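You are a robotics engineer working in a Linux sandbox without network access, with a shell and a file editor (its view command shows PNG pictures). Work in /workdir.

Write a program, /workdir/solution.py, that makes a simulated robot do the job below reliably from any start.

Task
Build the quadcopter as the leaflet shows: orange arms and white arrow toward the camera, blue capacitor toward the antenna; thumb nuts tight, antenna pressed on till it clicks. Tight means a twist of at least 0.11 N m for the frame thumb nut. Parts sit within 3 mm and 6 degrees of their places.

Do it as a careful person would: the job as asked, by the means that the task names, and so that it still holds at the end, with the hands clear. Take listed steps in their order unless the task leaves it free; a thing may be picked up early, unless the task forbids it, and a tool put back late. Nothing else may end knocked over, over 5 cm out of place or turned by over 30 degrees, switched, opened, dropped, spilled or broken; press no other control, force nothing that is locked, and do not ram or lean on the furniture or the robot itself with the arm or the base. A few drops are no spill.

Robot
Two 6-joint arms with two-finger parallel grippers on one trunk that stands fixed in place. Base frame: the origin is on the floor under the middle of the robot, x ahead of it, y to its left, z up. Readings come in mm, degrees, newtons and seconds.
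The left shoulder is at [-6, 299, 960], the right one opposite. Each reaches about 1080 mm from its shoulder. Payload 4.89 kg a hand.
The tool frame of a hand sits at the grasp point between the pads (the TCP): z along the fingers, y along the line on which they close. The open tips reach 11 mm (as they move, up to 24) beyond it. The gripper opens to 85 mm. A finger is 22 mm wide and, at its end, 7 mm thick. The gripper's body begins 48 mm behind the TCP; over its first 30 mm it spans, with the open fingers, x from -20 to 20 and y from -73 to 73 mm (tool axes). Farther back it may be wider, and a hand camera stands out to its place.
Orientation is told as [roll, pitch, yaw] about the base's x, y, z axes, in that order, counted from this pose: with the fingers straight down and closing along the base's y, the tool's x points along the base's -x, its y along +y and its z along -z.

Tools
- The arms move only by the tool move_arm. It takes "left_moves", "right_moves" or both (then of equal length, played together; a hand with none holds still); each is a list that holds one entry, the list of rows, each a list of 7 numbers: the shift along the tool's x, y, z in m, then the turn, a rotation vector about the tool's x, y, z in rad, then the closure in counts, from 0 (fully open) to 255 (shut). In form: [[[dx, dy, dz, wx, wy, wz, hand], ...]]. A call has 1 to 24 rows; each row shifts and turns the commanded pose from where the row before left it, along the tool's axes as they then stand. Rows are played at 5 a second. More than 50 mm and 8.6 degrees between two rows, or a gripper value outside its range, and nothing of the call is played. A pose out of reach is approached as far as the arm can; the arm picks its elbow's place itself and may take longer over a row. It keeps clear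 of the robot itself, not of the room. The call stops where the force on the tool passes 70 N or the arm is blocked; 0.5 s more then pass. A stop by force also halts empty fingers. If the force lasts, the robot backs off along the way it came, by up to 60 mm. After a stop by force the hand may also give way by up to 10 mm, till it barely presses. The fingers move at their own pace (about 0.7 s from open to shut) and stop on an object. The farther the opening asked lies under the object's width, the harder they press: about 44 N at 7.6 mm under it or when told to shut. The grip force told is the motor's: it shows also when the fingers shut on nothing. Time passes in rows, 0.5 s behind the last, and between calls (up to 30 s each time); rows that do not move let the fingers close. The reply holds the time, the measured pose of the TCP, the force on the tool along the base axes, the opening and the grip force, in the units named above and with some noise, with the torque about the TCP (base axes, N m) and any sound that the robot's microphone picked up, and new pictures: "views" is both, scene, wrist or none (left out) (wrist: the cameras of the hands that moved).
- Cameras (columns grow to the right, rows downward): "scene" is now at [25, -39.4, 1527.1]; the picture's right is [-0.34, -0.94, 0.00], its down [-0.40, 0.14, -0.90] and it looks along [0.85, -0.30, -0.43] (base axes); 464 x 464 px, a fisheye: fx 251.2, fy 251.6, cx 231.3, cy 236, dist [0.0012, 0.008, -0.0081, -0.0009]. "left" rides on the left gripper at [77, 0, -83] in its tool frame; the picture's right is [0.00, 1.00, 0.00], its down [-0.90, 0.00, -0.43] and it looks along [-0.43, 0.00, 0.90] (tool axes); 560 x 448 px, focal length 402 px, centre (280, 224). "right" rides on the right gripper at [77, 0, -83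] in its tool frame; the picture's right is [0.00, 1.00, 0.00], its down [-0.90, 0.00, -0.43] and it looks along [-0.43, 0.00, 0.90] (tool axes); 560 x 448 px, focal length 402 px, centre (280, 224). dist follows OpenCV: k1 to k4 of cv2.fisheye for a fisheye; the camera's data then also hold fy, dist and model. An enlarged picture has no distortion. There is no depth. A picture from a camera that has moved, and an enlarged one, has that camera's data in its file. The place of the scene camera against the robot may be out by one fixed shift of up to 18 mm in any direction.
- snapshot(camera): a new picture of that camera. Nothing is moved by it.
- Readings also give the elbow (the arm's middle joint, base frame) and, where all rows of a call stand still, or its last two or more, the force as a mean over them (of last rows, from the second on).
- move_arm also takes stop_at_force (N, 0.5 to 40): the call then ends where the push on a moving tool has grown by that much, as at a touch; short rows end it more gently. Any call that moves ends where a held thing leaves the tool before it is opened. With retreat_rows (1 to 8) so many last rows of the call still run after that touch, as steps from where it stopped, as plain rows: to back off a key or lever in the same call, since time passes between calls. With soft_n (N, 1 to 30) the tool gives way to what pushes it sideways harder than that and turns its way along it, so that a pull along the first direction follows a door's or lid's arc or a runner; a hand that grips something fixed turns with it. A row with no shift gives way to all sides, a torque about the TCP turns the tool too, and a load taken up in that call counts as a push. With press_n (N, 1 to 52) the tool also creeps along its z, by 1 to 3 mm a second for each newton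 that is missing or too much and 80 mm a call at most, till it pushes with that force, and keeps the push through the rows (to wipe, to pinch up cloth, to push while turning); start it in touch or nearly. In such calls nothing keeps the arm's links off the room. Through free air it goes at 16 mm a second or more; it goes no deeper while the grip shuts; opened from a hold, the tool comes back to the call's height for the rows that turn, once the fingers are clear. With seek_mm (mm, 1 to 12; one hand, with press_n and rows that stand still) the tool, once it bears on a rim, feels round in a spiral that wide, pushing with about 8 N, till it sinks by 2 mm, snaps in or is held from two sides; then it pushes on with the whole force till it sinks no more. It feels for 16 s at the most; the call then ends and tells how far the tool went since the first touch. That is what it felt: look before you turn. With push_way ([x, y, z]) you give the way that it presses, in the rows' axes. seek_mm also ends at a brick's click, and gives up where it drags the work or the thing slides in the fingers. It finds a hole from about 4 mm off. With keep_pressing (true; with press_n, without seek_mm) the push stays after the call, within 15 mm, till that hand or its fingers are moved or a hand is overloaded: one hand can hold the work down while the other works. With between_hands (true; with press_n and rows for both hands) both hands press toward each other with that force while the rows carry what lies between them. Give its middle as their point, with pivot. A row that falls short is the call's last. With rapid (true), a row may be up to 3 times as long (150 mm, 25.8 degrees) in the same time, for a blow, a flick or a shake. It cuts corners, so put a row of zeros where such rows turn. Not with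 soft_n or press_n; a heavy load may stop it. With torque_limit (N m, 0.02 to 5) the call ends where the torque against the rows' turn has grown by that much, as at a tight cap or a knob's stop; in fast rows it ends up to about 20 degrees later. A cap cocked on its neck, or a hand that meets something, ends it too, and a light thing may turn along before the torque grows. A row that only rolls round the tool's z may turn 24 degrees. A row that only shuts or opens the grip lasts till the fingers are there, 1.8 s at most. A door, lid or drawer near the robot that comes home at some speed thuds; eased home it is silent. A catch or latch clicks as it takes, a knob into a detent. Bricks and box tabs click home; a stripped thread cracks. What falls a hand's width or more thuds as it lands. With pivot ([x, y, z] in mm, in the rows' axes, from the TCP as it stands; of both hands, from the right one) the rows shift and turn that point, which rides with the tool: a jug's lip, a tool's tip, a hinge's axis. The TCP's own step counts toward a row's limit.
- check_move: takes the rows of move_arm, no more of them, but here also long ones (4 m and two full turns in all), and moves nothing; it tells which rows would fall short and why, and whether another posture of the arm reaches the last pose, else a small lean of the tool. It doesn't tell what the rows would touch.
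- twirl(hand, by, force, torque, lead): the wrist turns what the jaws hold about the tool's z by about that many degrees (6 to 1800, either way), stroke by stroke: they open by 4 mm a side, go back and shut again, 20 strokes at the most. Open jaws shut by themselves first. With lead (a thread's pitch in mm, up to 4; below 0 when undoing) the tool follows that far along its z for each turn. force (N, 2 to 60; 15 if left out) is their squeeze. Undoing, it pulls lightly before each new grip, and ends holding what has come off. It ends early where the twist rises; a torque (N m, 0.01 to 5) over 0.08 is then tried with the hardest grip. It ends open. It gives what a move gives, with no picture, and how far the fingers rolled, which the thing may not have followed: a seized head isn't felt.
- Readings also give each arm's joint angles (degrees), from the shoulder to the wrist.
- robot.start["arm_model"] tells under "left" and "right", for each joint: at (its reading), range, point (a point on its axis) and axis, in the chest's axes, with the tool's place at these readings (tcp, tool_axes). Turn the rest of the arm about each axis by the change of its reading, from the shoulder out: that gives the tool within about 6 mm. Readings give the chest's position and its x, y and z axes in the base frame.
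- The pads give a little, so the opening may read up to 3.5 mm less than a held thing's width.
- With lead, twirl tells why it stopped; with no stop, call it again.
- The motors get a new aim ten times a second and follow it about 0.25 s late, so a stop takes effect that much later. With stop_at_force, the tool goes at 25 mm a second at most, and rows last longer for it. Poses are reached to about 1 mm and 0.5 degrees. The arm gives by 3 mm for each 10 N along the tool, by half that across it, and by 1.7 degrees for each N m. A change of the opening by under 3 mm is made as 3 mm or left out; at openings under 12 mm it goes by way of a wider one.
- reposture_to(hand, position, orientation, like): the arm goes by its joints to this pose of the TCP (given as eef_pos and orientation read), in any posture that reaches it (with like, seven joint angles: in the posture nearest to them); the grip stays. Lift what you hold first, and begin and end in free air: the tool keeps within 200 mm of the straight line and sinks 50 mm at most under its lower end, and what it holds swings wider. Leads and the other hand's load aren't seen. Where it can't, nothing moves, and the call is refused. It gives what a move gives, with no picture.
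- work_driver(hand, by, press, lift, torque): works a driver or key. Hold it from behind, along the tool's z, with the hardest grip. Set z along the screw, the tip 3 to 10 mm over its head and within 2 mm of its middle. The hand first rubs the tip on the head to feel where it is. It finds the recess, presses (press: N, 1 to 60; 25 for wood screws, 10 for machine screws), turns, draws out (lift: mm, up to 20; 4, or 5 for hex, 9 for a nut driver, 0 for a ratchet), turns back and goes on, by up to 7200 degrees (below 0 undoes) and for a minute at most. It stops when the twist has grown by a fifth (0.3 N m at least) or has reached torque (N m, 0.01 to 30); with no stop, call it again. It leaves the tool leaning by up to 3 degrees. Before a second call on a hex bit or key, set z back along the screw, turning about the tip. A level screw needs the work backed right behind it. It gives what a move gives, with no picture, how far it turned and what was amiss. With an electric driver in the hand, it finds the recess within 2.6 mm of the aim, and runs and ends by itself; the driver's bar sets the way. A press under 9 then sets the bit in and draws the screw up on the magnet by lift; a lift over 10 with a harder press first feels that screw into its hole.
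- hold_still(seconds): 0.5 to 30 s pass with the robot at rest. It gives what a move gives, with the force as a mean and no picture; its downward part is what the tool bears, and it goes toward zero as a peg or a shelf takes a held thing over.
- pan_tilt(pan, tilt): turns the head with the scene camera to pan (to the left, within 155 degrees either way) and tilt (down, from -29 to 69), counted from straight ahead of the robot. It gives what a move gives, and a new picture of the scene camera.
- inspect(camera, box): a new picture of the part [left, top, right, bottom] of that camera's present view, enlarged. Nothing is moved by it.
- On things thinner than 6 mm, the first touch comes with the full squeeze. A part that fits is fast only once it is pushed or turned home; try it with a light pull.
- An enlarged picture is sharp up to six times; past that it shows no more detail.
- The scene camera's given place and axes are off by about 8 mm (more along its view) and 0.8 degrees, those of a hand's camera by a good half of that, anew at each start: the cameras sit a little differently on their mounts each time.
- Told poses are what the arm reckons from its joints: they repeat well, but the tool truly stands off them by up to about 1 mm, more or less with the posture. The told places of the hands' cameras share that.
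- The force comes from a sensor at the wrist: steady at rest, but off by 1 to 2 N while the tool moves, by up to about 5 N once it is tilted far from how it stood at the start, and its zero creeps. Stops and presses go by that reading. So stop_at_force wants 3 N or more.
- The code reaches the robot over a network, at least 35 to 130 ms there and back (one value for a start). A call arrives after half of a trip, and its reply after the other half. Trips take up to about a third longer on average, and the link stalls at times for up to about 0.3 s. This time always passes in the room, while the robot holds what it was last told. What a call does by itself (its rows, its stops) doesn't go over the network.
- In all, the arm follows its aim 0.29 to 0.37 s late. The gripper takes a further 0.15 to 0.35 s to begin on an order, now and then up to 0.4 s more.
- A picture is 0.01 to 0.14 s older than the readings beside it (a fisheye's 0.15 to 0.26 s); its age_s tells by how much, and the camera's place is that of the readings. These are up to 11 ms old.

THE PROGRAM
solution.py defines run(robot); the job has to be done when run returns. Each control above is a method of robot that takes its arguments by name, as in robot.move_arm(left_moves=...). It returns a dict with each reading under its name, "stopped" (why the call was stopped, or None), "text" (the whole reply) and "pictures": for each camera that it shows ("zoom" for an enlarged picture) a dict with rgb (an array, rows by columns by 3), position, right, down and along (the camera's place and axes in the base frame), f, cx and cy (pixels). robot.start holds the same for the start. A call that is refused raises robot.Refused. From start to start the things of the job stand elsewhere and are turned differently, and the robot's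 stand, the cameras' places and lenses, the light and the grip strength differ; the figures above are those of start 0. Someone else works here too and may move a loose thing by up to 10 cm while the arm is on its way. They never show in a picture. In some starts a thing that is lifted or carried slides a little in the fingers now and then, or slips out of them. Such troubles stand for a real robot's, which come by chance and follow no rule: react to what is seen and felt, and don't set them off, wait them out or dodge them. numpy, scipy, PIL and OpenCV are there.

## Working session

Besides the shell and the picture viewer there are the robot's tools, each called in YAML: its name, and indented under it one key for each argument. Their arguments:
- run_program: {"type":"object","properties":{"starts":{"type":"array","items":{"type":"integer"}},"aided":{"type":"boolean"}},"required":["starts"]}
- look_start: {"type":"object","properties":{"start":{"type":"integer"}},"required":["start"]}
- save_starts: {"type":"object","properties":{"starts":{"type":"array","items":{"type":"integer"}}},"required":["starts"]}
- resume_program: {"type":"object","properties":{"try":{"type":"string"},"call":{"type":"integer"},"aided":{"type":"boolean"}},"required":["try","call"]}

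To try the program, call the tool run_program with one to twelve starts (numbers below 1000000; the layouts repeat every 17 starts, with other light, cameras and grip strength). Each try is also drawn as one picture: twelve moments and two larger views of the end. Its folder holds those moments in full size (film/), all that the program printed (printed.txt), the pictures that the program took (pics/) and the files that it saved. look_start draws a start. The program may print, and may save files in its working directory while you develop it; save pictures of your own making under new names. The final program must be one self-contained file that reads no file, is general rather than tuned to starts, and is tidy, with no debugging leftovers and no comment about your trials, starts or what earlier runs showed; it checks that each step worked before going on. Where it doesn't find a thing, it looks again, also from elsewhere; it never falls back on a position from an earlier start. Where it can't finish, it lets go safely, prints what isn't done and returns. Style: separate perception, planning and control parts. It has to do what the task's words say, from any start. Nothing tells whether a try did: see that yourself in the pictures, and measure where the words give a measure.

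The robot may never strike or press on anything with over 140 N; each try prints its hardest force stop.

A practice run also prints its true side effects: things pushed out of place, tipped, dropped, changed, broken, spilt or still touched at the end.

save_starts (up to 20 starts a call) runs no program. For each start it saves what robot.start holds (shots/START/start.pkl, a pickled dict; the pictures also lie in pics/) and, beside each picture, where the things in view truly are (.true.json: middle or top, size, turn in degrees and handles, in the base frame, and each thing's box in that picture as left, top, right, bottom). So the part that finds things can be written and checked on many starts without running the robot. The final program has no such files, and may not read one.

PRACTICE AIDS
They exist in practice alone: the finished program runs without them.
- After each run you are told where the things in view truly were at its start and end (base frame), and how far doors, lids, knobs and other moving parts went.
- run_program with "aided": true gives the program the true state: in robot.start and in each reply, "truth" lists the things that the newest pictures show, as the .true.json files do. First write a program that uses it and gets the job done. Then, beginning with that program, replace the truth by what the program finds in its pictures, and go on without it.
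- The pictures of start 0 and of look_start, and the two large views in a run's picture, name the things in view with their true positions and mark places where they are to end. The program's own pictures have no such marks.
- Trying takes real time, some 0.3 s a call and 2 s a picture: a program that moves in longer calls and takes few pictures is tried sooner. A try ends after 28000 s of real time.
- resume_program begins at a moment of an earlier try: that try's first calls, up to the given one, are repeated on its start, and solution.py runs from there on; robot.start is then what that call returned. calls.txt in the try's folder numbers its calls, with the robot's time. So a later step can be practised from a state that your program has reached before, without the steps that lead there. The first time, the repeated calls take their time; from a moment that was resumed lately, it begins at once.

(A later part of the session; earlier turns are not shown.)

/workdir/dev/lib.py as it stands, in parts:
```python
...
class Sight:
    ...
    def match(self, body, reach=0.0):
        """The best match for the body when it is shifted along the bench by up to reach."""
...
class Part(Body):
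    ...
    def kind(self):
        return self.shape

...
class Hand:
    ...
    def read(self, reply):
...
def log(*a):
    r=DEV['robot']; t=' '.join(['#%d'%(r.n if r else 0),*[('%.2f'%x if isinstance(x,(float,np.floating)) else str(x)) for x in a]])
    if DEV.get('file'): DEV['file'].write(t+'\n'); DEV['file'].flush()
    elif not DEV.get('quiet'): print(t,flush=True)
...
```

```bash
cd /workdir; for s in 12 13; do echo "--- $s"; grep -E "DROP |TROUBLE|ADMITTED|plan |fell|=== |pressed|dragged" runs/028_start$s/log.txt | sed -E 's/ grip .*//; s/\.[0-9]{2}//g; s/the right arm did not get there//' | grep -v "DROPPED by" | cut -c1-130; done
```

```text
--- 12
#57 plan bottom plate right 0 (760 -184 739 y58 l0) False (740 -200 740 y90 l0)
#76 === step 1 orange motor arm
#76 plan orange motor arm right 0 (691 145 755 y-92 l0) True (719 -168 751 y135 l0)
#102 === step 2 orange motor arm
#102 plan orange motor arm right 0 (792 140 755 y-92 l0) True (760 -167 750 y45 l0)
#116 DROP orange motor arm at [786.9, 84.8, 823.1] opening 0
#126    ADMITTED err [ 0.8  0.  -0.6] yaw 0 lean 0/0
#126 plan orange motor arm right 0 (791 146 754 y-91 l0) True (760 -167 750 y45 l0)
#152 === step 3 teal motor arm
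#152 plan teal motor arm right 0 (742 142 756 y-92 l0) True (761 -231 751 y-44 l0)
#177 === step 4 teal motor arm
#177 plan teal motor arm right 2 (842 138 754 y-92 l0) True (718 -232 750 y-134 l0)
#193 DROP teal motor arm at [691.4, -282.6, 850.1] opening 0
#203    ADMITTED err [ 0.4 -0.1 -0.2] yaw 0 lean 71/72
#203 plan teal motor arm right 10 (781 -249 763 y-135 l71) False (796 -181 741 y-45 l5)
#209 plan teal motor arm right 11 (781 -249 763 y-135 l73) False (796 -218 741 y45 l5)
#216 plan teal motor arm right 12 (782 -248 762 y-137 l74) False (796 -218 741 y45 l5)
#236 plan teal motor arm right 1 (795 -218 737 y45 l5) True (719 -232 750 y-134 l0)
#250 DROP teal motor arm at [760.1, -276.5, 839.5] opening 0
#290    ADMITTED err [ 1.  -0.2  0.9] yaw -0 lean 93/91
#290 plan teal motor arm right 11 (715 -206 764 y-53 l92) False (891 -242 744 y165 l5)
#296 TROUBLE the teal motor arm does not look as it should
#335    ADMITTED err [ 1.1 -0.4  1.5] yaw -0 lean 92/91
#335 plan teal motor arm right 11 (715 -206 765 y-53 l92) False (806 -226 744 y60 l5)
#355 plan teal motor arm right 0 (805 -226 742 y60 l5) True (719 -232 750 y-134 l0)
#381 === step 5 clamp plate
#381 plan clamp plate right 0 (665 -623 749 y118 l0) True (740 -199 756 y90 l0)
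#407 === step 6 speed controller
#407 plan speed controller right 4 (764 -414 744 y-53 l0) True (740 -200 761 y90 l0)
#414 plan speed controller right 7 (765 -414 745 y-53 l0) True (740 -200 761 y90 l0)
#421 plan speed controller right 8 (764 -414 743 y-53 l0) True (740 -200 761 y90 l0)
#436 DROP speed controller at [797.5, -238.7, 840.5] opening 0
#445    ADMITTED err [1.1 0.  0.2] yaw -0 lean 0/0
#445 plan speed controller right 4 (812 -239 740 y136 l0) False (836 -208 743 y45 l0)
#464 plan speed controller right 0 (836 -208 741 y45 l0) True (739 -200 761 y90 l0)
#489 === step 7 flight controller
#489 plan flight controller right 5 (843 -393 744 y-89 l0) False (830 -395 744 y-45 l0)
#508 plan flight controller right 2 (830 -395 744 y-44 l0) True (740 -200 769 y90 l0)
#524 DROP flight controller at [723.5, -199.4, 851.3] opening 0
#533    ADMITTED err [ 1.2 -0.1  1.4] yaw -171 lean 90/90
#533 plan flight controller left 10 (689 -222 760 y35 l89) False (710 -50 743 y60 l0)
#552 plan flight controller right 1 (709 -50 741 y60 l0) True (740 -200 769 y90 l0)
#578 === step 8 nose camera
#578 plan nose camera left 3 (751 213 744 y-34 l0) False (705 40 744 y0 l0)
#597 plan nose camera right 1 (705 39 744 y0 l0) True (739 -138 751 y90 l0)
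#623 === step 9 standoff
#623 plan standoff right 1 (660 -401 744 y1 l0) True (718 -168 758 y-74 l0)
#636 DROP standoff at [707.5, -302.1, 832.8] opening 0
#645    ADMITTED err [ 1.1 -0.9  0.1] yaw 0 lean 0/0
#645 plan standoff right 1 (894 -453 740 y2 l0) True (717 -168 758 y-73 l0)
#671 === step 10 standoff
#671 plan standoff right 1 (643 -530 739 y-1 l0) True (760 -168 758 y76 l0)
#688 DROP standoff at [759.5, -166.4, 839.9] opening 0
#688 TROUBLE the standoff has left the fingers
#697    ADMITTED err [ 0.1 -0.1  1.8] yaw 0 lean 0/0
#697 fell into place
#697 === step 11 standoff
#697 plan standoff right 2 (694 -329 740 y6 l0) True (761 -232 758 y-58 l0)
#712 DROP standoff at [775.8, -223.7, 871.3] opening 0
#720    ADMITTED err [ 1.  -0.7  0.2] yaw 0 lean 0/0
#720 plan standoff right 2 (810 -205 740 y4 l0) True (761 -232 758 y-58 l0)
#745 === step 12 standoff
#745 plan standoff right 2 (855 -441 744 y3 l0) True (719 -232 758 y61 l0)
#781 TROUBLE the standoff has not gone home
#789    ADMITTED err [ 1.  -0.4  1.2] yaw 0 lean 0/0
#789 fell into place
#789 === step 13 top plate
#789 plan top plate right 0 (766 -589 754 y0 l3) True (738 -205 786 y91 l0)
#795 plan top plate right 1 (767 -588 753 y0 l0) True (738 -205 786 y91 l0)
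#823 === step 14 thumb nut
#823 plan thumb nut right 0 (692 -375 744 y4 l0) True (716 -173 789 y16 l0)
#829 plan thumb nut right 0 (682 -428 744 y1 l0) True (716 -173 789 y16 l0)
#885 === step 15 thumb nut
#885 plan thumb nut right 0 (695 -466 744 y1 l0) True (760 -236 789 y1 l0)
#901 DROP thumb nut at [757.6, -237.8, 842.5] opening 0
#901 TROUBLE the thumb nut has left the fingers
#910    ADMITTED err [ 0.4 -0.2  0.6] yaw 0 lean 1/0
#910 plan thumb nut right 0 (758 -238 793 y-98 l1) True (758 -238 788 y-0 l0)
#969 === step 16 thumb nut
#969 plan thumb nut right 0 (723 -518 744 y-1 l0) True (758 -175 789 y14 l0)
#1026 === step 17 thumb nut
#1026 plan thumb nut right 0 (692 -372 744 y-10 l0) True (716 -239 789 y-0 l0)
#1079 === step 18 antenna
#1079 plan antenna left 2 (807 220 744 y4 l0) False (725 40 744 y-15 l0)
#1098 plan antenna right 0 (724 39 743 y-14 l0) True (735 -288 755 y-0 l0)
#1115 DROP antenna at [735.4, -288.3, 892.1] opening 0
#1115 TROUBLE the antenna has left the fingers
#1123    ADMITTED no truth
#1123 plan antenna right 0 (736 -289 756 y0 l0) True (736 -289 755 y-0 l0)
#1144 DROP antenna at [735.6, -288.6, 843.7] opening 17
#1157 plan antenna right 0 (814 -228 740 y5 l0) True (736 -289 755 y-60 l0)
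--- 13
#57 plan bottom plate right 0 (864 -299 740 y55 l0) False (790 -300 740 y90 l0)
#76 === step 1 orange motor arm
#76 plan orange motor arm right 0 (742 48 756 y-89 l0) True (769 -268 751 y135 l0)
#85 TROUBLE the fingers met something beside the orange motor arm
#94    ADMITTED err [-0.1  0.7 -0.2] yaw 0 lean 0/0
#94 plan orange motor arm right 0 (843 47 754 y-90 l0) True (769 -268 751 y135 l0)
#111 DROP orange motor arm at [736.5, -236.6, 828.3] opening 0
#111 TROUBLE the orange motor arm has left the fingers
#120    ADMITTED err [-0.7  0.4  0.4] yaw -0 lean 21/21
#120 plan orange motor arm right 2 (764 -268 787 y130 l21) True (771 -269 751 y132 l0)
#135 TROUBLE the drone is not where it was
#148    ADMITTED err [ 0.6  1.1 -0.3] yaw -0 lean 7/7
#148 plan orange motor arm right 1 (823 -214 763 y155 l6) True (785 -233 751 y111 l0)
#174 === step 2 orange motor arm
#174 plan orange motor arm right 3 (753 64 754 y-77 l0) True (825 -250 751 y21 l0)
#202 === step 3 teal motor arm
#202 plan teal motor arm right 0 (792 46 756 y-88 l0) True (799 -309 751 y-68 l0)
#214 TROUBLE  (stopped in row 4 (right hand): the held thing left the tool; the commanded pose is now the measured one)
#224    ADMITTED err [ 0.1  0.4 -0.8] yaw -0 lean 0/0
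#224 plan teal motor arm right 0 (792 52 754 y-87 l0) True (799 -309 751 y-68 l0)
#250 === step 4 teal motor arm
#250 plan teal motor arm right 3 (893 47 753 y-90 l0) True (759 -291 751 y-158 l0)
#278 === step 5 clamp plate
#278 plan clamp plate right 0 (801 -711 756 y79 l2) True (792 -271 756 y66 l0)
#307 === step 6 speed controller
#307 plan speed controller right 0 (858 -495 744 y-92 l0) True (792 -271 761 y66 l0)
#325 DROP speed controller at [778.4, -264.5, 849.6] opening 0
#334    ADMITTED err [-0.2  0.5  0.5] yaw 0 lean 0/0
#334 plan speed controller right 1 (731 -228 740 y51 l0) True (792 -271 761 y66 l0)
#359 === step 7 flight controller
#359 plan flight controller right 5 (916 -497 744 y-93 l0) False (845 -500 744 y-60 l0)
#373 DROP flight controller at [845.7, -500.3, 806.6] opening 0
#382    ADMITTED err [-0.5  1.   0.5] yaw 1 lean 0/0
#382 plan flight controller right 2 (872 -498 744 y-66 l0) True (792 -271 769 y66 l0)
#396 DROP flight controller at [855.1, -468.7, 817.7] opening 0
#405    ADMITTED err [0.  1.2 0.5] yaw 0 lean 0/0
#405 plan flight controller right 1 (867 -490 744 y-61 l0) True (792 -271 769 y66 l0)
#411 plan flight controller right 2 (866 -491 743 y-61 l0) True (792 -271 769 y66 l0)
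#437 === step 8 nose camera
#437 plan nose camera right 1 (731 152 744 y-61 l0) True (817 -213 751 y66 l0)
#450 DROP nose camera at [753.4, -133.5, 854.2] opening 0
#459    ADMITTED err [-0.2 -0.3 -0.2] yaw 2 lean 110/105
#459 plan nose camera left 13 (768 -86 765 y-117 l110) False (726 -45 747 y-105 l0)
#480 plan nose camera right 2 (726 -45 744 y-105 l0) True (817 -213 751 y66 l0)
#507 === step 9 standoff
#507 plan standoff right 1 (831 -630 744 y-0 l0) True (786 -233 758 y81 l0)
#537 === step 10 standoff
#537 plan standoff right 1 (786 -474 744 y0 l0) True (825 -249 758 y51 l0)
#550 DROP standoff at [774.7, -209.9, 865.3] opening 0
#559    ADMITTED err [0.1 0.8 0.5] yaw 0 lean 90/90
#559 plan standoff right 1 (723 -648 744 y-0 l1) True (825 -250 758 y51 l0)
#573 DROP standoff at [736.9, -526.9, 826.7] opening 0
#582    ADMITTED err [0.2 0.1 0. ] yaw 0 lean 0/0
#582 plan standoff right 1 (733 -559 744 y-0 l0) True (825 -250 758 y51 l0)
#612 === step 11 standoff
#612 plan standoff right 2 (797 -557 744 y1 l0) True (799 -308 758 y81 l0)
#636 === step 12 standoff
#636 plan standoff right 6 (763 -236 745 y-74 l90) False (827 -162 748 y60 l90)
#654 plan standoff right 11 (827 -161 745 y-29 l89) False (770 -515 775 y45 l180)
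#667 DROP standoff at [777.5, -351.1, 843.3] opening 0
#676    ADMITTED err [-0.5  0.4  2. ] yaw 0 lean 114/68
#676 plan standoff right 13 (787 -307 768 y-89 l114) False (770 -395 771 y-75 l180)
#682 plan standoff right 15 (787 -307 764 y-92 l109) False (770 -515 775 y60 l180)
#694 TROUBLE the fingers did not close on the standoff
#702 plan standoff right 15 (787 -334 756 y-91 l68) False (770 -395 743 y105 l0)
#708 plan standoff right 18 (783 -330 757 y-98 l66) False (770 -515 747 y45 l0)
#715 plan standoff right 15 (787 -306 768 y-97 l115) False (785 -395 771 y-75 l180)
#722 plan standoff right 18 (787 -305 767 y-97 l113) False (770 -515 747 y60 l0)
#729 plan standoff right 19 (787 -306 768 y-97 l115) False (770 -515 775 y60 l180)
#735 plan standoff right 11 (784 -331 755 y-96 l60) False (770 -395 743 y-75 l0)
#742 plan standoff right 18 (784 -331 755 y-97 l67) False (770 -515 747 y60 l0)
#749 plan standoff right 9 (788 -305 767 y-97 l115) False (799 -395 748 y-116 l90)
#769 plan standoff right 9 (798 -394 745 y0 l89) False (785 -395 743 y105 l0)
#787 plan standoff right 1 (784 -395 737 y104 l0) True (760 -291 758 y51 l0)
#811 === step 13 top plate
#811 plan top plate right 1 (830 -687 752 y177 l1) True (792 -270 787 y66 l0)
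#833 DROP top plate at [792.9, -271.3, 813.9] opening 0
#842    ADMITTED err [-0.1  0.8  0.9] yaw -0 lean 0/0
#842 fell into place
#842 === step 14 thumb nut
#842 plan thumb nut right 0 (746 -471 744 y5 l0) True (785 -233 789 y6 l0)
#898 === step 15 thumb nut
#898 plan thumb nut right 0 (689 -597 740 y-3 l0) True (799 -308 789 y-8 l0)
#915 DROP thumb nut at [797.6, -309.4, 829.1] opening 0
#915 TROUBLE the thumb nut has left the fingers
#924    ADMITTED err [ 10.7 -74.8   4.7] yaw 0 lean 2/0
#924 plan thumb nut right 0 (797 -308 793 y-24 l1) True (798 -308 789 y5 l0)
#984 === step 16 thumb nut
#984 plan thumb nut right 0 (907 -629 744 y0 l0) True (826 -253 789 y4 l0)
#1001 DROP thumb nut at [828.2, -253.8, 832.1] opening 0
#1001 TROUBLE the thumb nut has left the fingers
#1010    ADMITTED err [ 37.7 -18.3   4.3] yaw 0 lean 3/0
#1010 plan thumb nut right 0 (828 -253 793 y-12 l2) True (828 -253 789 y4 l0)
#1063 === step 17 thumb nut
#1063 plan thumb nut right 0 (903 -553 744 y-6 l0) True (764 -291 788 y3 l0)
#1077 DROP thumb nut at [828.1, -379.8, 838.5] opening 0
#1086    ADMITTED err [-0.1  0.7  0. ] yaw 0 lean 90/90
#1086 plan thumb nut right 6 (854 -384 749 y44 l89) False (790 -395 751 y180 l90)
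#1092 plan thumb nut right 7 (854 -384 749 y46 l90) False (785 -389 751 y-90 l90)
#1099 plan thumb nut right 7 (854 -384 748 y-133 l90) False (790 -395 751 y180 l90)
#1119 plan thumb nut right 8 (790 -394 749 y180 l90) False (770 -395 743 y105 l0)
#1138 plan thumb nut right 0 (770 -395 738 y104 l0) True (764 -290 789 y3 l0)
#1192 === step 18 antenna
#1192 plan antenna left 2 (853 128 743 y-7 l0) False (770 -5 744 y-15 l0)
#1206 DROP antenna at [806.7, 47.4, 858.7] opening 0
#1215    ADMITTED err [-0.4  1.2 -0.1] yaw 0 lean 0/0
#1215 plan antenna right 1 (824 82 743 y-9 l0) True (761 -345 755 y-11 l0)
```

View /workdir/runs/028_start13/film.png

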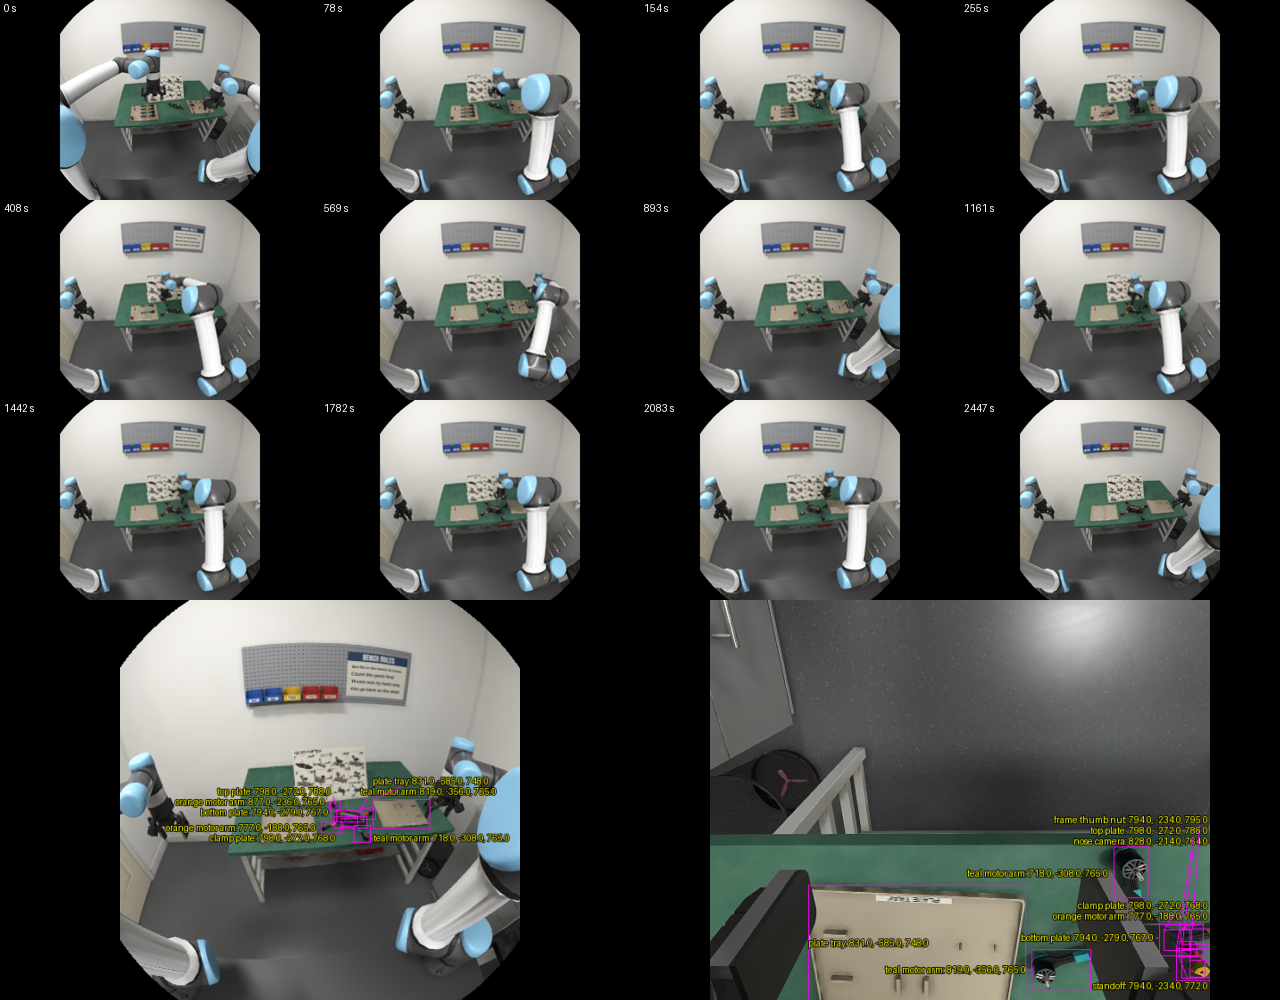

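```bash
cd /workdir && for s in 14; do echo "--- $s"; grep -E "DROP |TROUBLE|ADMITTED|plan |fell|=== |pressed|dragged" runs/028_start$s/log.txt | sed -E 's/ grip .*//; s/\.[0-9]{2}//g; s/the right arm did not get there//' | grep -v "DROPPED by" | cut -c1-130 | sed -n '/step 9/,$p'; done; echo; awk -F'[# ]' '$2>=760 && $2<=789' runs/028_start12/log.txt | cut -c1-200; grep -h " final" runs/028*/log.txt; grep -h tighten runs/028*/log.txt | sed -E 's/.*\[.*( [-0-9. ]{20})\]/\1/' | cut -c1-100
```

```text
--- 14
#409 === step 9 standoff
#409 plan standoff right 1 (719 -464 744 y0 l0) True (810 -217 758 y-61 l0)
#425 DROP standoff at [811.8, -219.2, 851.8] opening 0
#425 TROUBLE the standoff has left the fingers
#434    ADMITTED err [  0.    0.5 -18. ] yaw 0 lean 0/0
#441    ADMITTED err [-0.7  0.1  0.1] yaw 0 lean 0/0
#441    ADMITTED err [-0.8 -0.2  0. ] yaw 0 lean 0/0
#465    ADMITTED err [-0.1  0.7  0. ] yaw 0 lean 0/0
#465    ADMITTED err [-1.3  0.3  1.2] yaw 0 lean 3/0
#465 TROUBLE there is no way to
#472    ADMITTED err [-0.7  0.2  0.1] yaw 0 lean 0/0
#472    ADMITTED err [-0.9 -0.2  0.1] yaw 0 lean 0/0
#496    ADMITTED err [0.  0.8 0.2] yaw 0 lean 0/0
#503    ADMITTED err [-0.7  0.8  1.4] yaw 0 lean 1/0
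#503 TROUBLE there is no way to
#503 fell into place
#503 === step 10 standoff
#503 plan standoff right 1 (792 -366 744 y-5 l0) True (769 -216 758 y73 l0)
#527 === step 11 standoff
#527 plan standoff right 2 (968 -433 740 y2 l0) True (770 -152 758 y-61 l0)
#555 === step 12 standoff
#555 plan standoff right 2 (976 -465 740 y-3 l0) True (813 -153 759 y58 l0)
#569 DROP standoff at [796.0, -174.8, 857.0] opening 0
#578    ADMITTED err [ 0.1 -0.1 -0.4] yaw 0 lean 88/90
#578 plan standoff right 10 (802 -190 782 y-73 l87) False (830 -380 775 y90 l180)
#598 plan standoff right 2 (829 -381 772 y90 l179) True (813 -154 758 y73 l0)
#622 === step 13 top plate
#622 plan top plate right 1 (819 -579 753 y-0 l0) True (791 -185 786 y88 l0)
#639 DROP top plate at [775.4, -184.4, 844.2] opening 0
#648    ADMITTED err [ 0.  -0.4  0.6] yaw 0 lean 1/0
#648 plan top plate right 6 (731 -181 758 y79 l1) DRAG (732 -182 786 y-150 l180) [-15.   0.   0.]
#653  pressed [-0 0 1 | 0 -0 -0] [-0.3  0.6  3.9]
#654  dragged [-15599393   0825259  -2960176] [0.1 0.5 0.5]
#662    ADMITTED err [ 0.3 -0.1 -0.2] yaw -0 lean 10/9
#662 plan top plate right 6 (722 -180 750 y79 l9) True (791 -185 786 y88 l0)
#688 === step 14 thumb nut
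#688 plan thumb nut right 0 (760 -425 744 y-8 l0) True (811 -217 788 y-1 l0)
#744 === step 15 thumb nut
#744 plan thumb nut right 0 (830 -464 744 y2 l0) True (770 -153 789 y13 l0)
#754 TROUBLE the fingers did not close on the thumb nut
#762    ADMITTED err [-0.8  0.6 -0.2] yaw 0 lean 0/0
#762 plan thumb nut right 0 (853 -418 743 y-3 l0) True (770 -153 789 y13 l0)
#778 DROP thumb nut at [772.1, -153.8, 841.5] opening 0
#778 TROUBLE the thumb nut has left the fingers
#787    ADMITTED err [-0.4  0.5  0.5] yaw 0 lean 2/0
#787 plan thumb nut right 0 (771 -153 793 y9 l1) True (772 -153 789 y13 l0)
#842 === step 16 thumb nut
#842 plan thumb nut right 1 (741 -353 744 y-1 l0) True (770 -215 789 y-1 l0)
#849 plan thumb nut right 3 (741 -352 744 y-91 l0) False (830 -380 744 y0 l0)
#867 plan thumb nut right 0 (830 -379 743 y-0 l0) True (770 -215 789 y-1 l0)
#917 === step 17 thumb nut
#917 plan thumb nut right 3 (719 -425 743 y-3 l0) False (830 -410 744 y-15 l0)
#935 plan thumb nut right 0 (830 -410 744 y-15 l0) True (813 -152 789 y13 l0)
#947 TROUBLE  (stopped in row 8 (right hand): the held thing left the tool; the commanded pose is now the measured one)
#956    ADMITTED err [-0.7  0.7  0.1] yaw 0 lean 0/0
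#956 plan thumb nut right 0 (825 -361 744 y11 l0) True (813 -152 789 y13 l0)
#1008 === step 18 antenna
#1008 plan antenna left 3 (840 225 743 y-1 l0) False (755 40 744 y-15 l0)
#1027 plan antenna right 0 (754 39 743 y-15 l0) True (795 -102 755 y13 l0)
#1048 DROP antenna at [794.2, -102.3, 844.3] opening 17
#1061 plan antenna right 0 (771 -53 748 y15 l0) True (795 -102 755 y73 l0)

#762  hover drone [-0.52 0.27 -0.05 | -0.01 0.02 0.00] 0.78 428.22 part [0.13 0.23 0.09 | 0.07 -0.01 -0.00] 0.87 29.21
#763    lined up 0 [-0.12  0.12]
#765  insert standoff 0 True at 31.56 [-0.73 -0.47 31.50 | 0.04 -0.06 0.02] [ 0.  -1.2  1.5]
#767  drone (740.07 -199.91 740.22 y90.95 l0.04) 0.79 403.00
#767  held [-0.02 0.06 0.03 | -0.12 -0.00 0.00] 0.97 34.73
#767  hover drone [-0.07 0.06 0.17 | -0.02 0.02 -0.02] 0.77 395.52 part [-0.01 -0.02 0.01 | -0.04 -0.00 0.00] 0.97 34.73
#769    lined up 1 [ 0.25 -0.05]
#771  insert standoff 1 True at 11.88 [-0.15 0.47 11.86 | -0.16 0.10 0.12] [-0.1 -0.5 -0.5]
#773  drone (740.05 -201.68 740.04 y91.53 l0.01) 0.60 295.20
#773  held [-0.09 -0.13 -0.04 | -0.15 0.02 -0.02] 0.85 30.33
#773  hover drone [-0.02 0.02 0.03 | 0.00 0.01 -0.00] 0.60 294.01 part [-0.01 -0.03 -0.02 | -0.03 0.01 -0.01] 0.83 29.53
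#775    lined up 1 [-0.17  0.41]
#778  insert standoff 2 False at -1.68 [-0.08 -0.15 -1.65 | -0.13 -0.46 0.06] [-2.   0.2  5.6]
#781  seated standoff [3.01 -0.69 -3.38 | -0.46 -0.25 0.48] 0.91 32.69 drone (738.13 -204.96 740.21 y91.03 l0.05) 0.80 541.06
#781 TROUBLE the standoff has not gone home
#789  drone (738.22 -205.17 739.84 y91.37 l0.05) 0.74 749.01
#789      measure standoff free (717.89 -237.43 759.24 y84.52 l0.50) 0.79 rest (719.28 -236.83 739.96 y85.34 l0.00) 0.56 27.00
#789     merits [7]
#789    admit standoff (717.89 -237.43 759.24 y84.52 l0.50) 0.79 108.26
#789    ADMITTED err [ 1.  -0.4  1.2] yaw 0 lean 0/0
#789 fell into place
#789 === step 13 top plate
#789 plan top plate right 0.57 (766.70 -589.21 754.37 y0.13 l3.75) True (738.22 -205.13 786.34 y91.37 l0.05) grip 58 [0.00 0.00 -16.69 | 0.00 0.00 0.00] 5.00
#1193  final [('orange motor arm', [0.74, 0.91]), ('orange motor arm', [0.75, 0.9]), ('teal motor arm', [0.91, 0.79]), ('teal motor arm', [0.96, 0.93]), ('top plate', [0.6, 0.68]), ('thumb nut', [0.81, 0.92]), ('thumb nut', [0.88, 0.88]), ('thumb nut', [0.82, 0.89]), ('thumb nut', [0.79, 0.89]), ('antenna', [0.84, 0.77])]
#1253  final [('orange motor arm', [0.71, 0.89]), ('orange motor arm', [0.76, 0.87]), ('teal motor arm', [0.98, 0.46]), ('teal motor arm', [0.93, 0.92]), ('top plate', [0.59, 0.71]), ('thumb nut', [0.83, 0.87]), ('thumb nut', [0.87, 0.83]), ('thumb nut', [0.84, 0.85]), ('thumb nut', [0.7, 0.86]), ('antenna', [0.77, 0.75])]
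#1098  final [('orange motor arm', [0.72, 0.7]), ('orange motor arm', [0.46, 0.61]), ('teal motor arm', [0.83, 0.91]), ('teal motor arm', [0.78, 0.97]), ('top plate', [0.61, 0.66]), ('thumb nut', [0.81, 0.89]), ('thumb nut', [0.63, 0.89]), ('thumb nut', [0.6, 0.88]), ('thumb nut', [0.79, 0.86]), ('antenna', [0.74, 0.84])]
#939  final [('orange motor arm', [0.65, 0.85]), ('orange motor arm', [0.74, 0.92]), ('teal motor arm', [0.95, 0.74]), ('teal motor arm', [0.94, 0.9]), ('top plate', [0.59, 0.69]), ('thumb nut', [0.76, 0.89]), ('thumb nut', [0.85, 0.87]), ('thumb nut', [0.85, 0.88]), ('thumb nut', [0.73, 0.88]), ('antenna', [0.85, 0.77])]
#882   tighten [ 0.   -0.02  0.04  0.09  0.08  0.09  0.11  0.13  0.16  0.17  0.21] -0.01 -0.37 [ 0.9
#966   tighten [0.   0.09 0.12 0.16 0.18 0.21] -0.01 0.10 [-1.1 -0.7  7.7] 17.20
#1023   tighten [0.   0.04 0.08 0.09 0.12 0.1  0.18 0.21] -0.02 0.55 [-1.8 -2.2  9.4] 16.80
#1076   tighten [0.   0.25 0.21] -0.03 -0.27 [-0.5 -1.5  6.4] 17.20
#895   tighten [0.   0.12 0.14 0.15 0.18 0.21] -0.02 0.30 [-0.5 -0.3  5.4] 17.20
#981   tighten [0.   0.03 0.06 0.06 0.08 0.06 0.12 0.12 0.11 0.16 0.16 0.21 0.22] -0.03 -0.47 [2.7 0
#1060   tighten [0.   0.13 0.11 0.14 0.15 0.21 0.22] -0.02 -0.25 [-0.5 -0.5  6.5] 17.20
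#1189   tighten [0.   0.08 0.07 0.15 0.17 0.21] -0.03 -0.58 [-1.5  0.1  6.8] 17.20
#741   tighten [0.   0.11 0.17 0.17 0.19 0.23] -0.01 -0.55 [-2.1 -0.2  6.4] 17.20
#839   tighten [0.   0.09 0.11 0.15 0.16 0.2  0.26] 0.01 0.35 [-2.6 -0.5  8.4] 17.20
#914   tighten [0.   0.17 0.2  0.26] 0.01 -0.30 [-1.9 -0.4  6.5] 17.20
#1005   tighten [0.   0.22 0.22] -0.01 0.03 [-2.7 -0.4  7.7] 17.20
  0.15 0.17 0.2  0.22 -0.03 -0.57 [-0.6 -0.6  4.8] 17.20
#675   tighten [0.   0.07 0.07 0.11 0.11 0.14 0.17 0.21] 0.00 0.37 [-1.4 -0.6  7.2] 17.20
#731   tighten [0.   0.04 0.07 0.14 0.13 0.13 0.19 0.19] 0.00 -0.51 [-1.3 -0.5  4.9] 17.20
  0.13 0.17 0.2  0.22 -0.01 -0.42 [-2.  -0.7  5.7] 17.20
```

```bash
cd /workdir && awk -F'[# ]' '$2>=745 && $2<=762' runs/028_start12/log.txt | cut -c1-170; cat dev/m.py | head -20; python3 dev/m.py 028_start12 3 0.8 'o0762_hover*' 'o0767_hover*' 'o0773_hover*' 'o0781_seated*' 'o0751_take*'; awk -F'[# ]' '$2>=434 && $2<=434' runs/028_start14/log.txt | cut -c1-170
```

```text
#745  seated standoff [-0.07 0.06 0.42 | 0.36 0.33 0.28] 0.97 49.64 drone (739.92 -200.08 740.30 y91.02 l0.20) 0.87 793.21
#745 === step 12 standoff
#745 plan standoff right 2.08 (855.16 -441.49 744.02 y3.80 l0.02) True (719.52 -232.39 758.93 y61.02 l0.20) grip 10.50 [0.00 0.00 -43.59 | 0.00 0.00 0.00] 5.00
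#751      measure standoff free (856.12 -441.11 742.92 y-8.55 l0.48) 1.00 rest (855.50 -440.70 743.70 y-4.99 l0.04) 0.91 104.21
#751      measure standoff free (856.04 -440.93 742.76 y-18.18 l0.25) 1.00 rest (855.49 -440.70 743.70 y-22.12 l0.05) 0.92 106.25
#751     merits [24, 30]
#751 examined standoff (855.49 -440.70 743.70 y-22.12 l0.05) 0.92 106.25
#753  down [-0.19 -0.09 -0.94 | 0.30 0.15 -0.10] [-0.2 -1.7  1.3]
#754  shut 10.80 [-0.19 -0.09 -1.04 | 0.30 0.15 -0.10] [-0.5 -1.7  1.5]
#756  held [-0.01 -0.79 -0.22 | -0.53 0.10 0.00] 0.72 36.00
#756    slid? [-3.63 -0.62 3.21 | -0.13 4.31 0.04] 0.99 53.89
#758  drone (740.18 -199.83 740.70 y90.95 l0.08) 0.81 936.11
#758  held [0.17 0.44 0.15 | 0.24 -0.02 -0.03] 0.97 35.41
#762  hover drone [-0.52 0.27 -0.05 | -0.01 0.02 0.00] 0.78 428.22 part [0.13 0.23 0.09 | 0.07 -0.01 -0.00] 0.87 29.21
import sys,glob,cv2,numpy as np
# m.py run cols scale patterns...
d=glob.glob('/workdir/runs/%s*'%sys.argv[1])[0]; cols=int(sys.argv[2]); sc=float(sys.argv[3])
fs=[f for p in sys.argv[4:] for f in sorted(glob.glob(d+'/'+p))]
ims=[]
for f in fs:
    i=cv2.imread(f)
    if f.endswith('png') and 'scene' not in f and 'film' not in f: i=i[::-1,::-1].copy()
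    i=cv2.resize(i,None,fx=sc,fy=sc,interpolation=cv2.INTER_AREA); cv2.putText(i,f.split('/')[-1][:-4],(3,14),0,0.5,(0,255,255),1); ims.append(i)
h=max(i.shape[0] for i in ims); w=max(i.shape[1] for i in ims); cols=min(cols,len(ims))
W=np.zeros((h*((len(ims)+cols-1)//cols),w*cols,3),np.uint8)
for k,i in enumerate(ims): W[k//cols*h:k//cols*h+i.shape[0],k%cols*w:k%cols*w+i.shape[1]]=i
cv2.imwrite('/workdir/pics/a.png',W); print(len(ims),W.shape)
6 (716, 1344, 3)
#434  drone (791.08 -185.27 739.91 y-91.58 l0.01) 0.79 650.80
#434      measure standoff free (810.82 -218.59 759.34 y-57.47 l0.81) 0.85 rest (812.01 -218.53 740.00 y-59.62 l0.00) 0.82 42.00
#434     merits [3]
#434    admit standoff (812.01 -218.53 740.00 y-59.62 l0.00) 0.82 42.00
#434    ADMITTED err [  0.    0.5 -18. ] yaw 0 lean 0/0
```

View /workdir/pics/a.png

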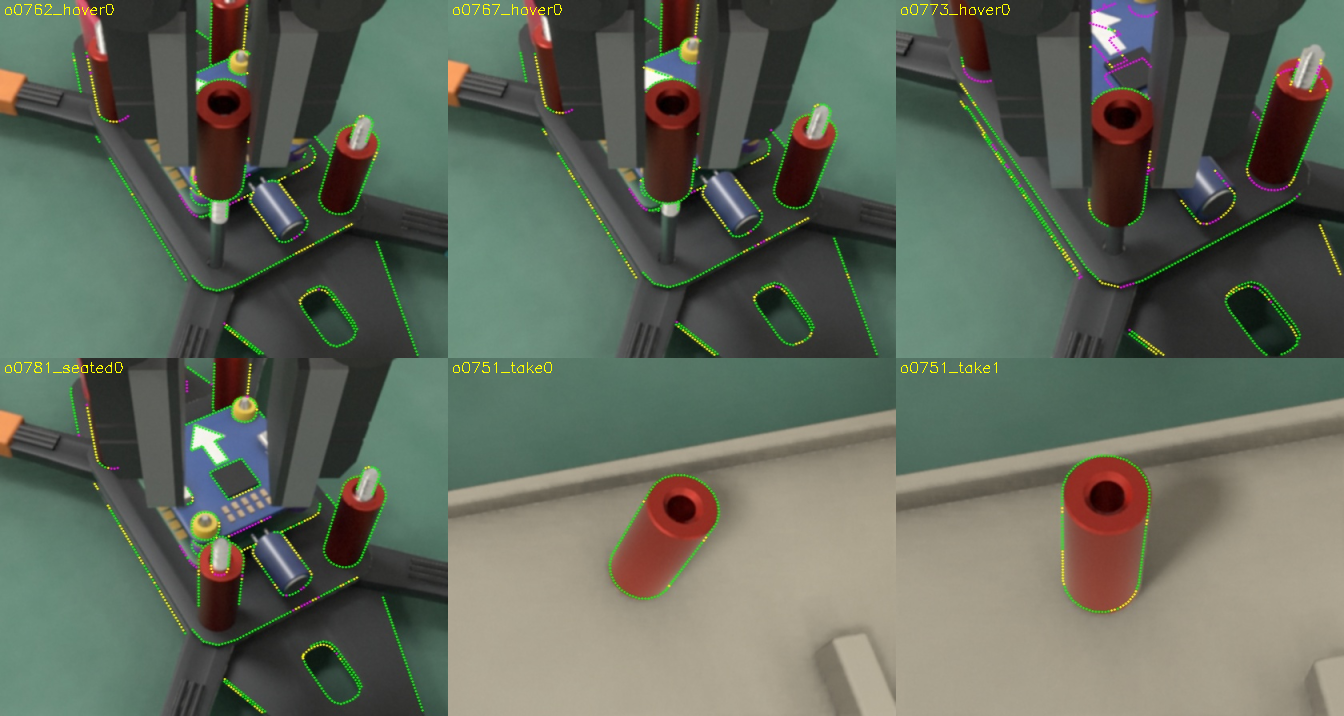

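```bash
cd /workdir && cat > dev/t44.py <<'E'
import glob,re,sys
for f in sorted(glob.glob('/workdir/runs/02[2-9]*/log.txt')+glob.glob('/workdir/runs/03*/log.txt')):
    L=open(f).read().splitlines(); kind='?'
    for i,l in enumerate(L):
        m=re.match(r'#\d+ plan (.*?) (right|left)',l)
        if m: kind=m[1]
        if 'slid?' in l:
            s0=float(L[i-1].split()[-2]); s1=float(l.split()[-2])
            if s1<=s0+0.12: continue
            nxt=[]
            for x in L[i+1:]:
                if ' plan ' in x: break
                if ' insert ' in x: nxt.append(' '.join(x.split('[')[0].split()[-4:]))
                if 'TROUBLE' in x: nxt.append(x[:50])
            print(f[14:25],L[i-1].split()[0],kind[:9],L[i-1].split('held')[1],'=>',l.split('slid?')[1],nxt)
E
python3 dev/t44.py; cat runs/02[2-8]*/log.txt | grep -c "slid?";  cat runs/02[2-8]*/log.txt | grep -c " held "; cat src/c_vision.py | sed -n '/^def find_edges/,$p'
```

```text
022_start7/ #358 clamp pla  [-0.02 0.16 0.12 | 0.32 -0.34 0.02] 0.75 168.03 =>  [-0.16 0.08 0.20 | 0.35 -0.36 0.04] 0.92 168.82 ['0 True at 0.58', '#372 TROUBLE the drone is not where it was']
022_start7/ #387 clamp pla  [0.33 0.35 -0.46 | 0.69 -0.14 -0.04] 0.75 175.75 =>  [0.46 0.12 -0.67 | 0.56 -0.19 -0.05] 0.92 175.69 ['0 True at 0.37', '#400 TROUBLE the drone is not where it was']
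023_start7/ #240 speed con  [1.44 -0.20 0.47 | 0.08 -0.81 -0.05] 0.39 122.61 =>  [0.36 -0.04 3.30 | 0.02 -2.25 -0.09] 0.81 259.76 ['0 True at 0.67']
024_start20 #207 teal moto  [-1.00 -0.25 1.60 | -0.13 1.57 0.14] 0.67 157.69 =>  [-4.22 -0.20 0.31 | -0.08 1.23 0.13] 0.95 219.90 ['0 True at -2.32']
025_start8/ #290 teal moto  [-1.07 0.13 1.49 | 0.03 1.44 -0.21] 0.63 153.86 =>  [-4.54 0.12 0.01 | -0.03 1.35 -0.23] 0.97 225.13 ['#295 TROUBLE the right arm did not get there (DROP']
027_start13 #111 thumb nut  [0.89 0.42 0.55 | -0.11 0.05 -0.20] 0.69 40.07 =>  [-0.22 0.45 0.55 | -0.14 5.36 -0.15] 0.87 51.18 []
027_start14 #257 nose came  [-0.88 0.12 0.12 | 0.21 1.98 -0.26] 0.57 31.94 =>  [-5.90 0.00 1.86 | 0.19 12.11 -0.18] 0.93 53.10 []
027_start14 #260 nose came  [-1.43 0.05 -0.11 | 0.07 1.85 -0.09] 0.49 18.73 =>  [4.70 -0.01 -0.21 | 0.05 -9.19 -0.08] 0.90 34.26 []
027_start15 #349 flight co  [1.55 0.08 1.04 | -0.02 -1.43 0.17] 0.42 135.70 =>  [0.02 -0.01 4.08 | -0.07 -1.61 0.23] 0.96 315.38 []
027_start15 #575 nose came  [-0.79 0.34 0.38 | -0.08 0.45 -0.11] 0.65 81.12 =>  [-5.13 0.24 6.45 | -0.05 12.95 0.09] 0.82 71.12 []
027_start15 #577 nose came  [-0.62 -0.04 0.26 | -0.03 0.73 -0.17] 0.59 38.66 =>  [-2.74 -0.03 0.43 | 0.02 7.49 0.00] 0.77 52.13 []
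028_start12 #231 teal moto  [-0.63 -0.72 -0.03 | 0.13 0.16 -0.09] 0.59 45.40 =>  [-5.55 -1.17 7.43 | -0.05 9.99 -0.21] 0.74 58.93 []
028_start12 #756 standoff  [-0.01 -0.79 -0.22 | -0.53 0.10 0.00] 0.72 36.00 =>  [-3.63 -0.62 3.21 | -0.13 4.31 0.04] 0.99 53.89 ['0 True at 31.56', '1 True at 11.88', '2 False at -1.68', '#781 TROUBLE the standoff has not gone home']
028_start13 #665 standoff  [-0.45 -0.12 -0.10 | 0.00 -0.00 0.01] 0.16 4.18 =>  [0.46 -0.02 1.11 | 0.01 13.60 -0.01] 0.95 26.01 ['#667 TROUBLE the right arm did not get there (DROP']
028_start13 #782 standoff  [0.33 -0.06 0.04 | -0.02 -0.02 -0.03] 0.44 10.61 =>  [-4.60 -0.15 3.09 | 0.08 5.07 0.07] 0.80 19.14 []
028_start16 #401 standoff  [0.03 -0.36 -0.14 | 0.07 -0.07 0.24] 0.70 23.62 =>  [-2.85 -0.30 6.84 | 0.15 -5.42 0.30] 0.92 37.67 []
57
943
def find_edges(view, frame, contour, reach):
    """Looks along each normal for the expected change of tone; gives the pixels and which were found."""
    world = place(frame, contour.points)
    pixels = view.project(world)
    scale = view.focal / np.linalg.norm(world - view.pose[:3, 3], axis=1)
    limit = np.maximum(reach * scale, 2.0)
    span = int(min(limit.max(), 70)) + 4
    offsets = np.arange(-span, span + 1)
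    profile = 0
    for aside in (-1.5, 0, 1.5):
        middle = pixels + aside * contour.normals[:, ::-1] * (1, -1)
        grid = (middle[:, None] + offsets[:, None] * contour.normals[:, None]).astype(np.float32)
        profile = profile + cv2.remap(view.rgb, grid, None, cv2.INTER_LINEAR, borderMode=cv2.BORDER_REPLICATE) / 3
    along = np.einsum("nkc,nc->nk", tone(profile), contour.steps)
    contrast = along[:, :-4] - along[:, 4:]
    slope = np.linalg.norm(profile[:, 2:] - profile[:, :-2], axis=2)
    before, here, after, offsets = slope[:, :-2], slope[:, 1:-1], slope[:, 2:], offsets[2:-2]
    valid = (here >= before) & (here > after) & (contrast > 0.07) & (np.abs(offsets) <= limit[:, None])
    merit = valid * np.minimum(contrast, 0.4) * np.exp(-0.7 * (offsets / limit[:, None]) ** 2)
    best = (np.arange(len(merit)), merit.argmax(1))
    bend = np.minimum(before[best] - 2 * here[best] + after[best], -1e-6)
    offset = offsets[best[1]] + np.clip(0.5 * (before[best] - after[best]) / bend, -0.5, 0.5)
    return pixels + offset[:, None] * contour.normals, merit[best] > 0, np.minimum(contrast[best] / 0.25, 1.0)


def edge_terms(view, frame, contour, targets):
    """Edge misses in mm, how they change with a shift and turn of the body and of the camera, and mm per pixel."""
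    world = place(frame, contour.points)
    local = (world - view.pose[:3, 3]) @ view.pose[:3, :3]
    pixel_size = local[:, 2] / view.focal
    misses = ((view.project(world) - targets) * contour.normals).sum(1) * pixel_size
    in_camera = np.c_[contour.normals, -(contour.normals * local[:, :2]).sum(1) / local[:, 2]]
    in_world = in_camera @ view.pose[:3, :3].T
    by_body = np.c_[in_world, np.cross(world - frame[:3, 3], in_world)]
    return misses, by_body, -np.c_[in_camera, np.cross(local, in_camera)], pixel_size


def belief(shifts, turns, axes=np.eye(3), lever=(0, 0, 0)):
    """How firmly a pose is held to its guess, from the doubt in mm along and in degrees about these axes.
    The shifts are those of the point that lies at lever from the pose's origin."""
    frame = np.block([[np.eye(3), np.zeros((3, 3))], [np.cross(np.eye(3), lever), np.eye(3)]])
    frame = frame @ np.kron(np.eye(2), axes[:3, :3])
    return frame @ np.diag(np.r_[np.broadcast_to(shifts, 3), np.radians(np.broadcast_to(turns, 3))] ** -2.0) @ frame.T


MOUNT_BELIEF = belief((3, 3, 7), 0.5)
POSTURE_BELIEF = belief(0.3, 0.07)
SWELL = 0.4     # pixels


def departure(frame, guess):
    return np.r_[frame[:3, 3] - guess[:3, 3], to_vector(frame[:3, :3] @ guess[:3, :3].T)]


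@dataclass
class Fit:
    pose: np.ndarray
    support: float      # the share of the expected edges that lie where they should
    length: float       # how much edge that is, in mm


def fit_bodies(bodies, views, beliefs, reaches, others=(), calibrate=False):
    """Moves the bodies till their edges match the views. Blur and bevels make things look a little fatter or
    thinner, so each body's swell is fitted as well. With calibrate, so are the errors of the camera's mount and
    of the arm in each view."""
    guesses, frames, swells = [body.pose for body in bodies], [body.pose for body in bodies], np.zeros(len(bodies))
    cameras = [views[0].eye, *views] if calibrate else []
    beliefs = [*beliefs, MOUNT_BELIEF, *[POSTURE_BELIEF] * len(views)][:len(bodies) + len(cameras)]
    prior = block_diag(*beliefs, np.eye(len(bodies)) / SWELL ** 2)
    for reach in reaches:
        matches = []
        for (v, view), (k, body) in itertools.product(enumerate(views), enumerate(bodies)):
            rest = [other.at(frame) for other, frame in zip(bodies, frames) if other is not body]
            contour = expected_contour(view, body.at(frames[k]), [*rest, *others], 5.0 if reach < 1.5 else 8.0)
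            if len(contour.points):
                matches.append((v, k, contour, *find_edges(view, frames[k], contour, reach)))
        for narrowing in (0.6, 0.4, 0.3, 0.2, 0.2):
            drift = [*map(departure, frames, guesses), *(departure(camera.error, np.eye(4)) for camera in cameras)]
            normal, pull = prior.copy(), prior @ np.r_[np.ravel(drift), swells]
            agreed, expected = np.zeros(len(bodies)), np.full(len(bodies), 1e-6)
            for v, k, contour, targets, found, clarity in matches:
                misses, by_body, by_camera, pixel_size = edge_terms(views[v], frames[k], contour, targets)
                misses += swells[k] * pixel_size
                noise = np.hypot(0.12, 0.4 * pixel_size)
                weight = found * clarity * contour.weights / (1 + (misses / np.maximum(narrowing * reach, noise)) ** 2)
                by_pose = np.zeros((len(misses), len(beliefs), 6))
                by_pose[:, k] = by_body
                if calibrate:
                    by_pose[:, len(bodies)] = by_pose[:, len(bodies) + 1 + v] = by_camera
                jacobian = np.c_[by_pose.reshape(len(misses), -1), np.outer(pixel_size, np.eye(len(bodies))[k])]
                normal += jacobian.T @ (jacobian * (weight / noise ** 2)[:, None])
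                pull += jacobian.T @ (weight / noise ** 2 * misses)
                agreed[k] += contour.weights[found & (np.abs(misses) < 2.5 * noise)].sum()
                expected[k] += contour.weights.sum()
            step = -np.linalg.solve(normal, pull)
            steps, swells = step[:-len(bodies)].reshape(-1, 6), swells + step[-len(bodies):]
            frames = [pose(f[:3, 3] + s[:3], from_vector(s[3:]) @ f[:3, :3]) for f, s in zip(frames, steps)]
            for camera, s in zip(cameras, steps[len(bodies):]):
                camera.error = camera.error @ pose(s[:3], from_vector(s[3:]))
    DEV['swell'] = swells  #dev
    return [Fit(f, a / e, 3 * a) for f, a, e in zip(frames, agreed, expected)]


def fit_body(body, views, firmness, reaches, others=()):
    return fit_bodies([body], views, [firmness], reaches, others)[0]
```

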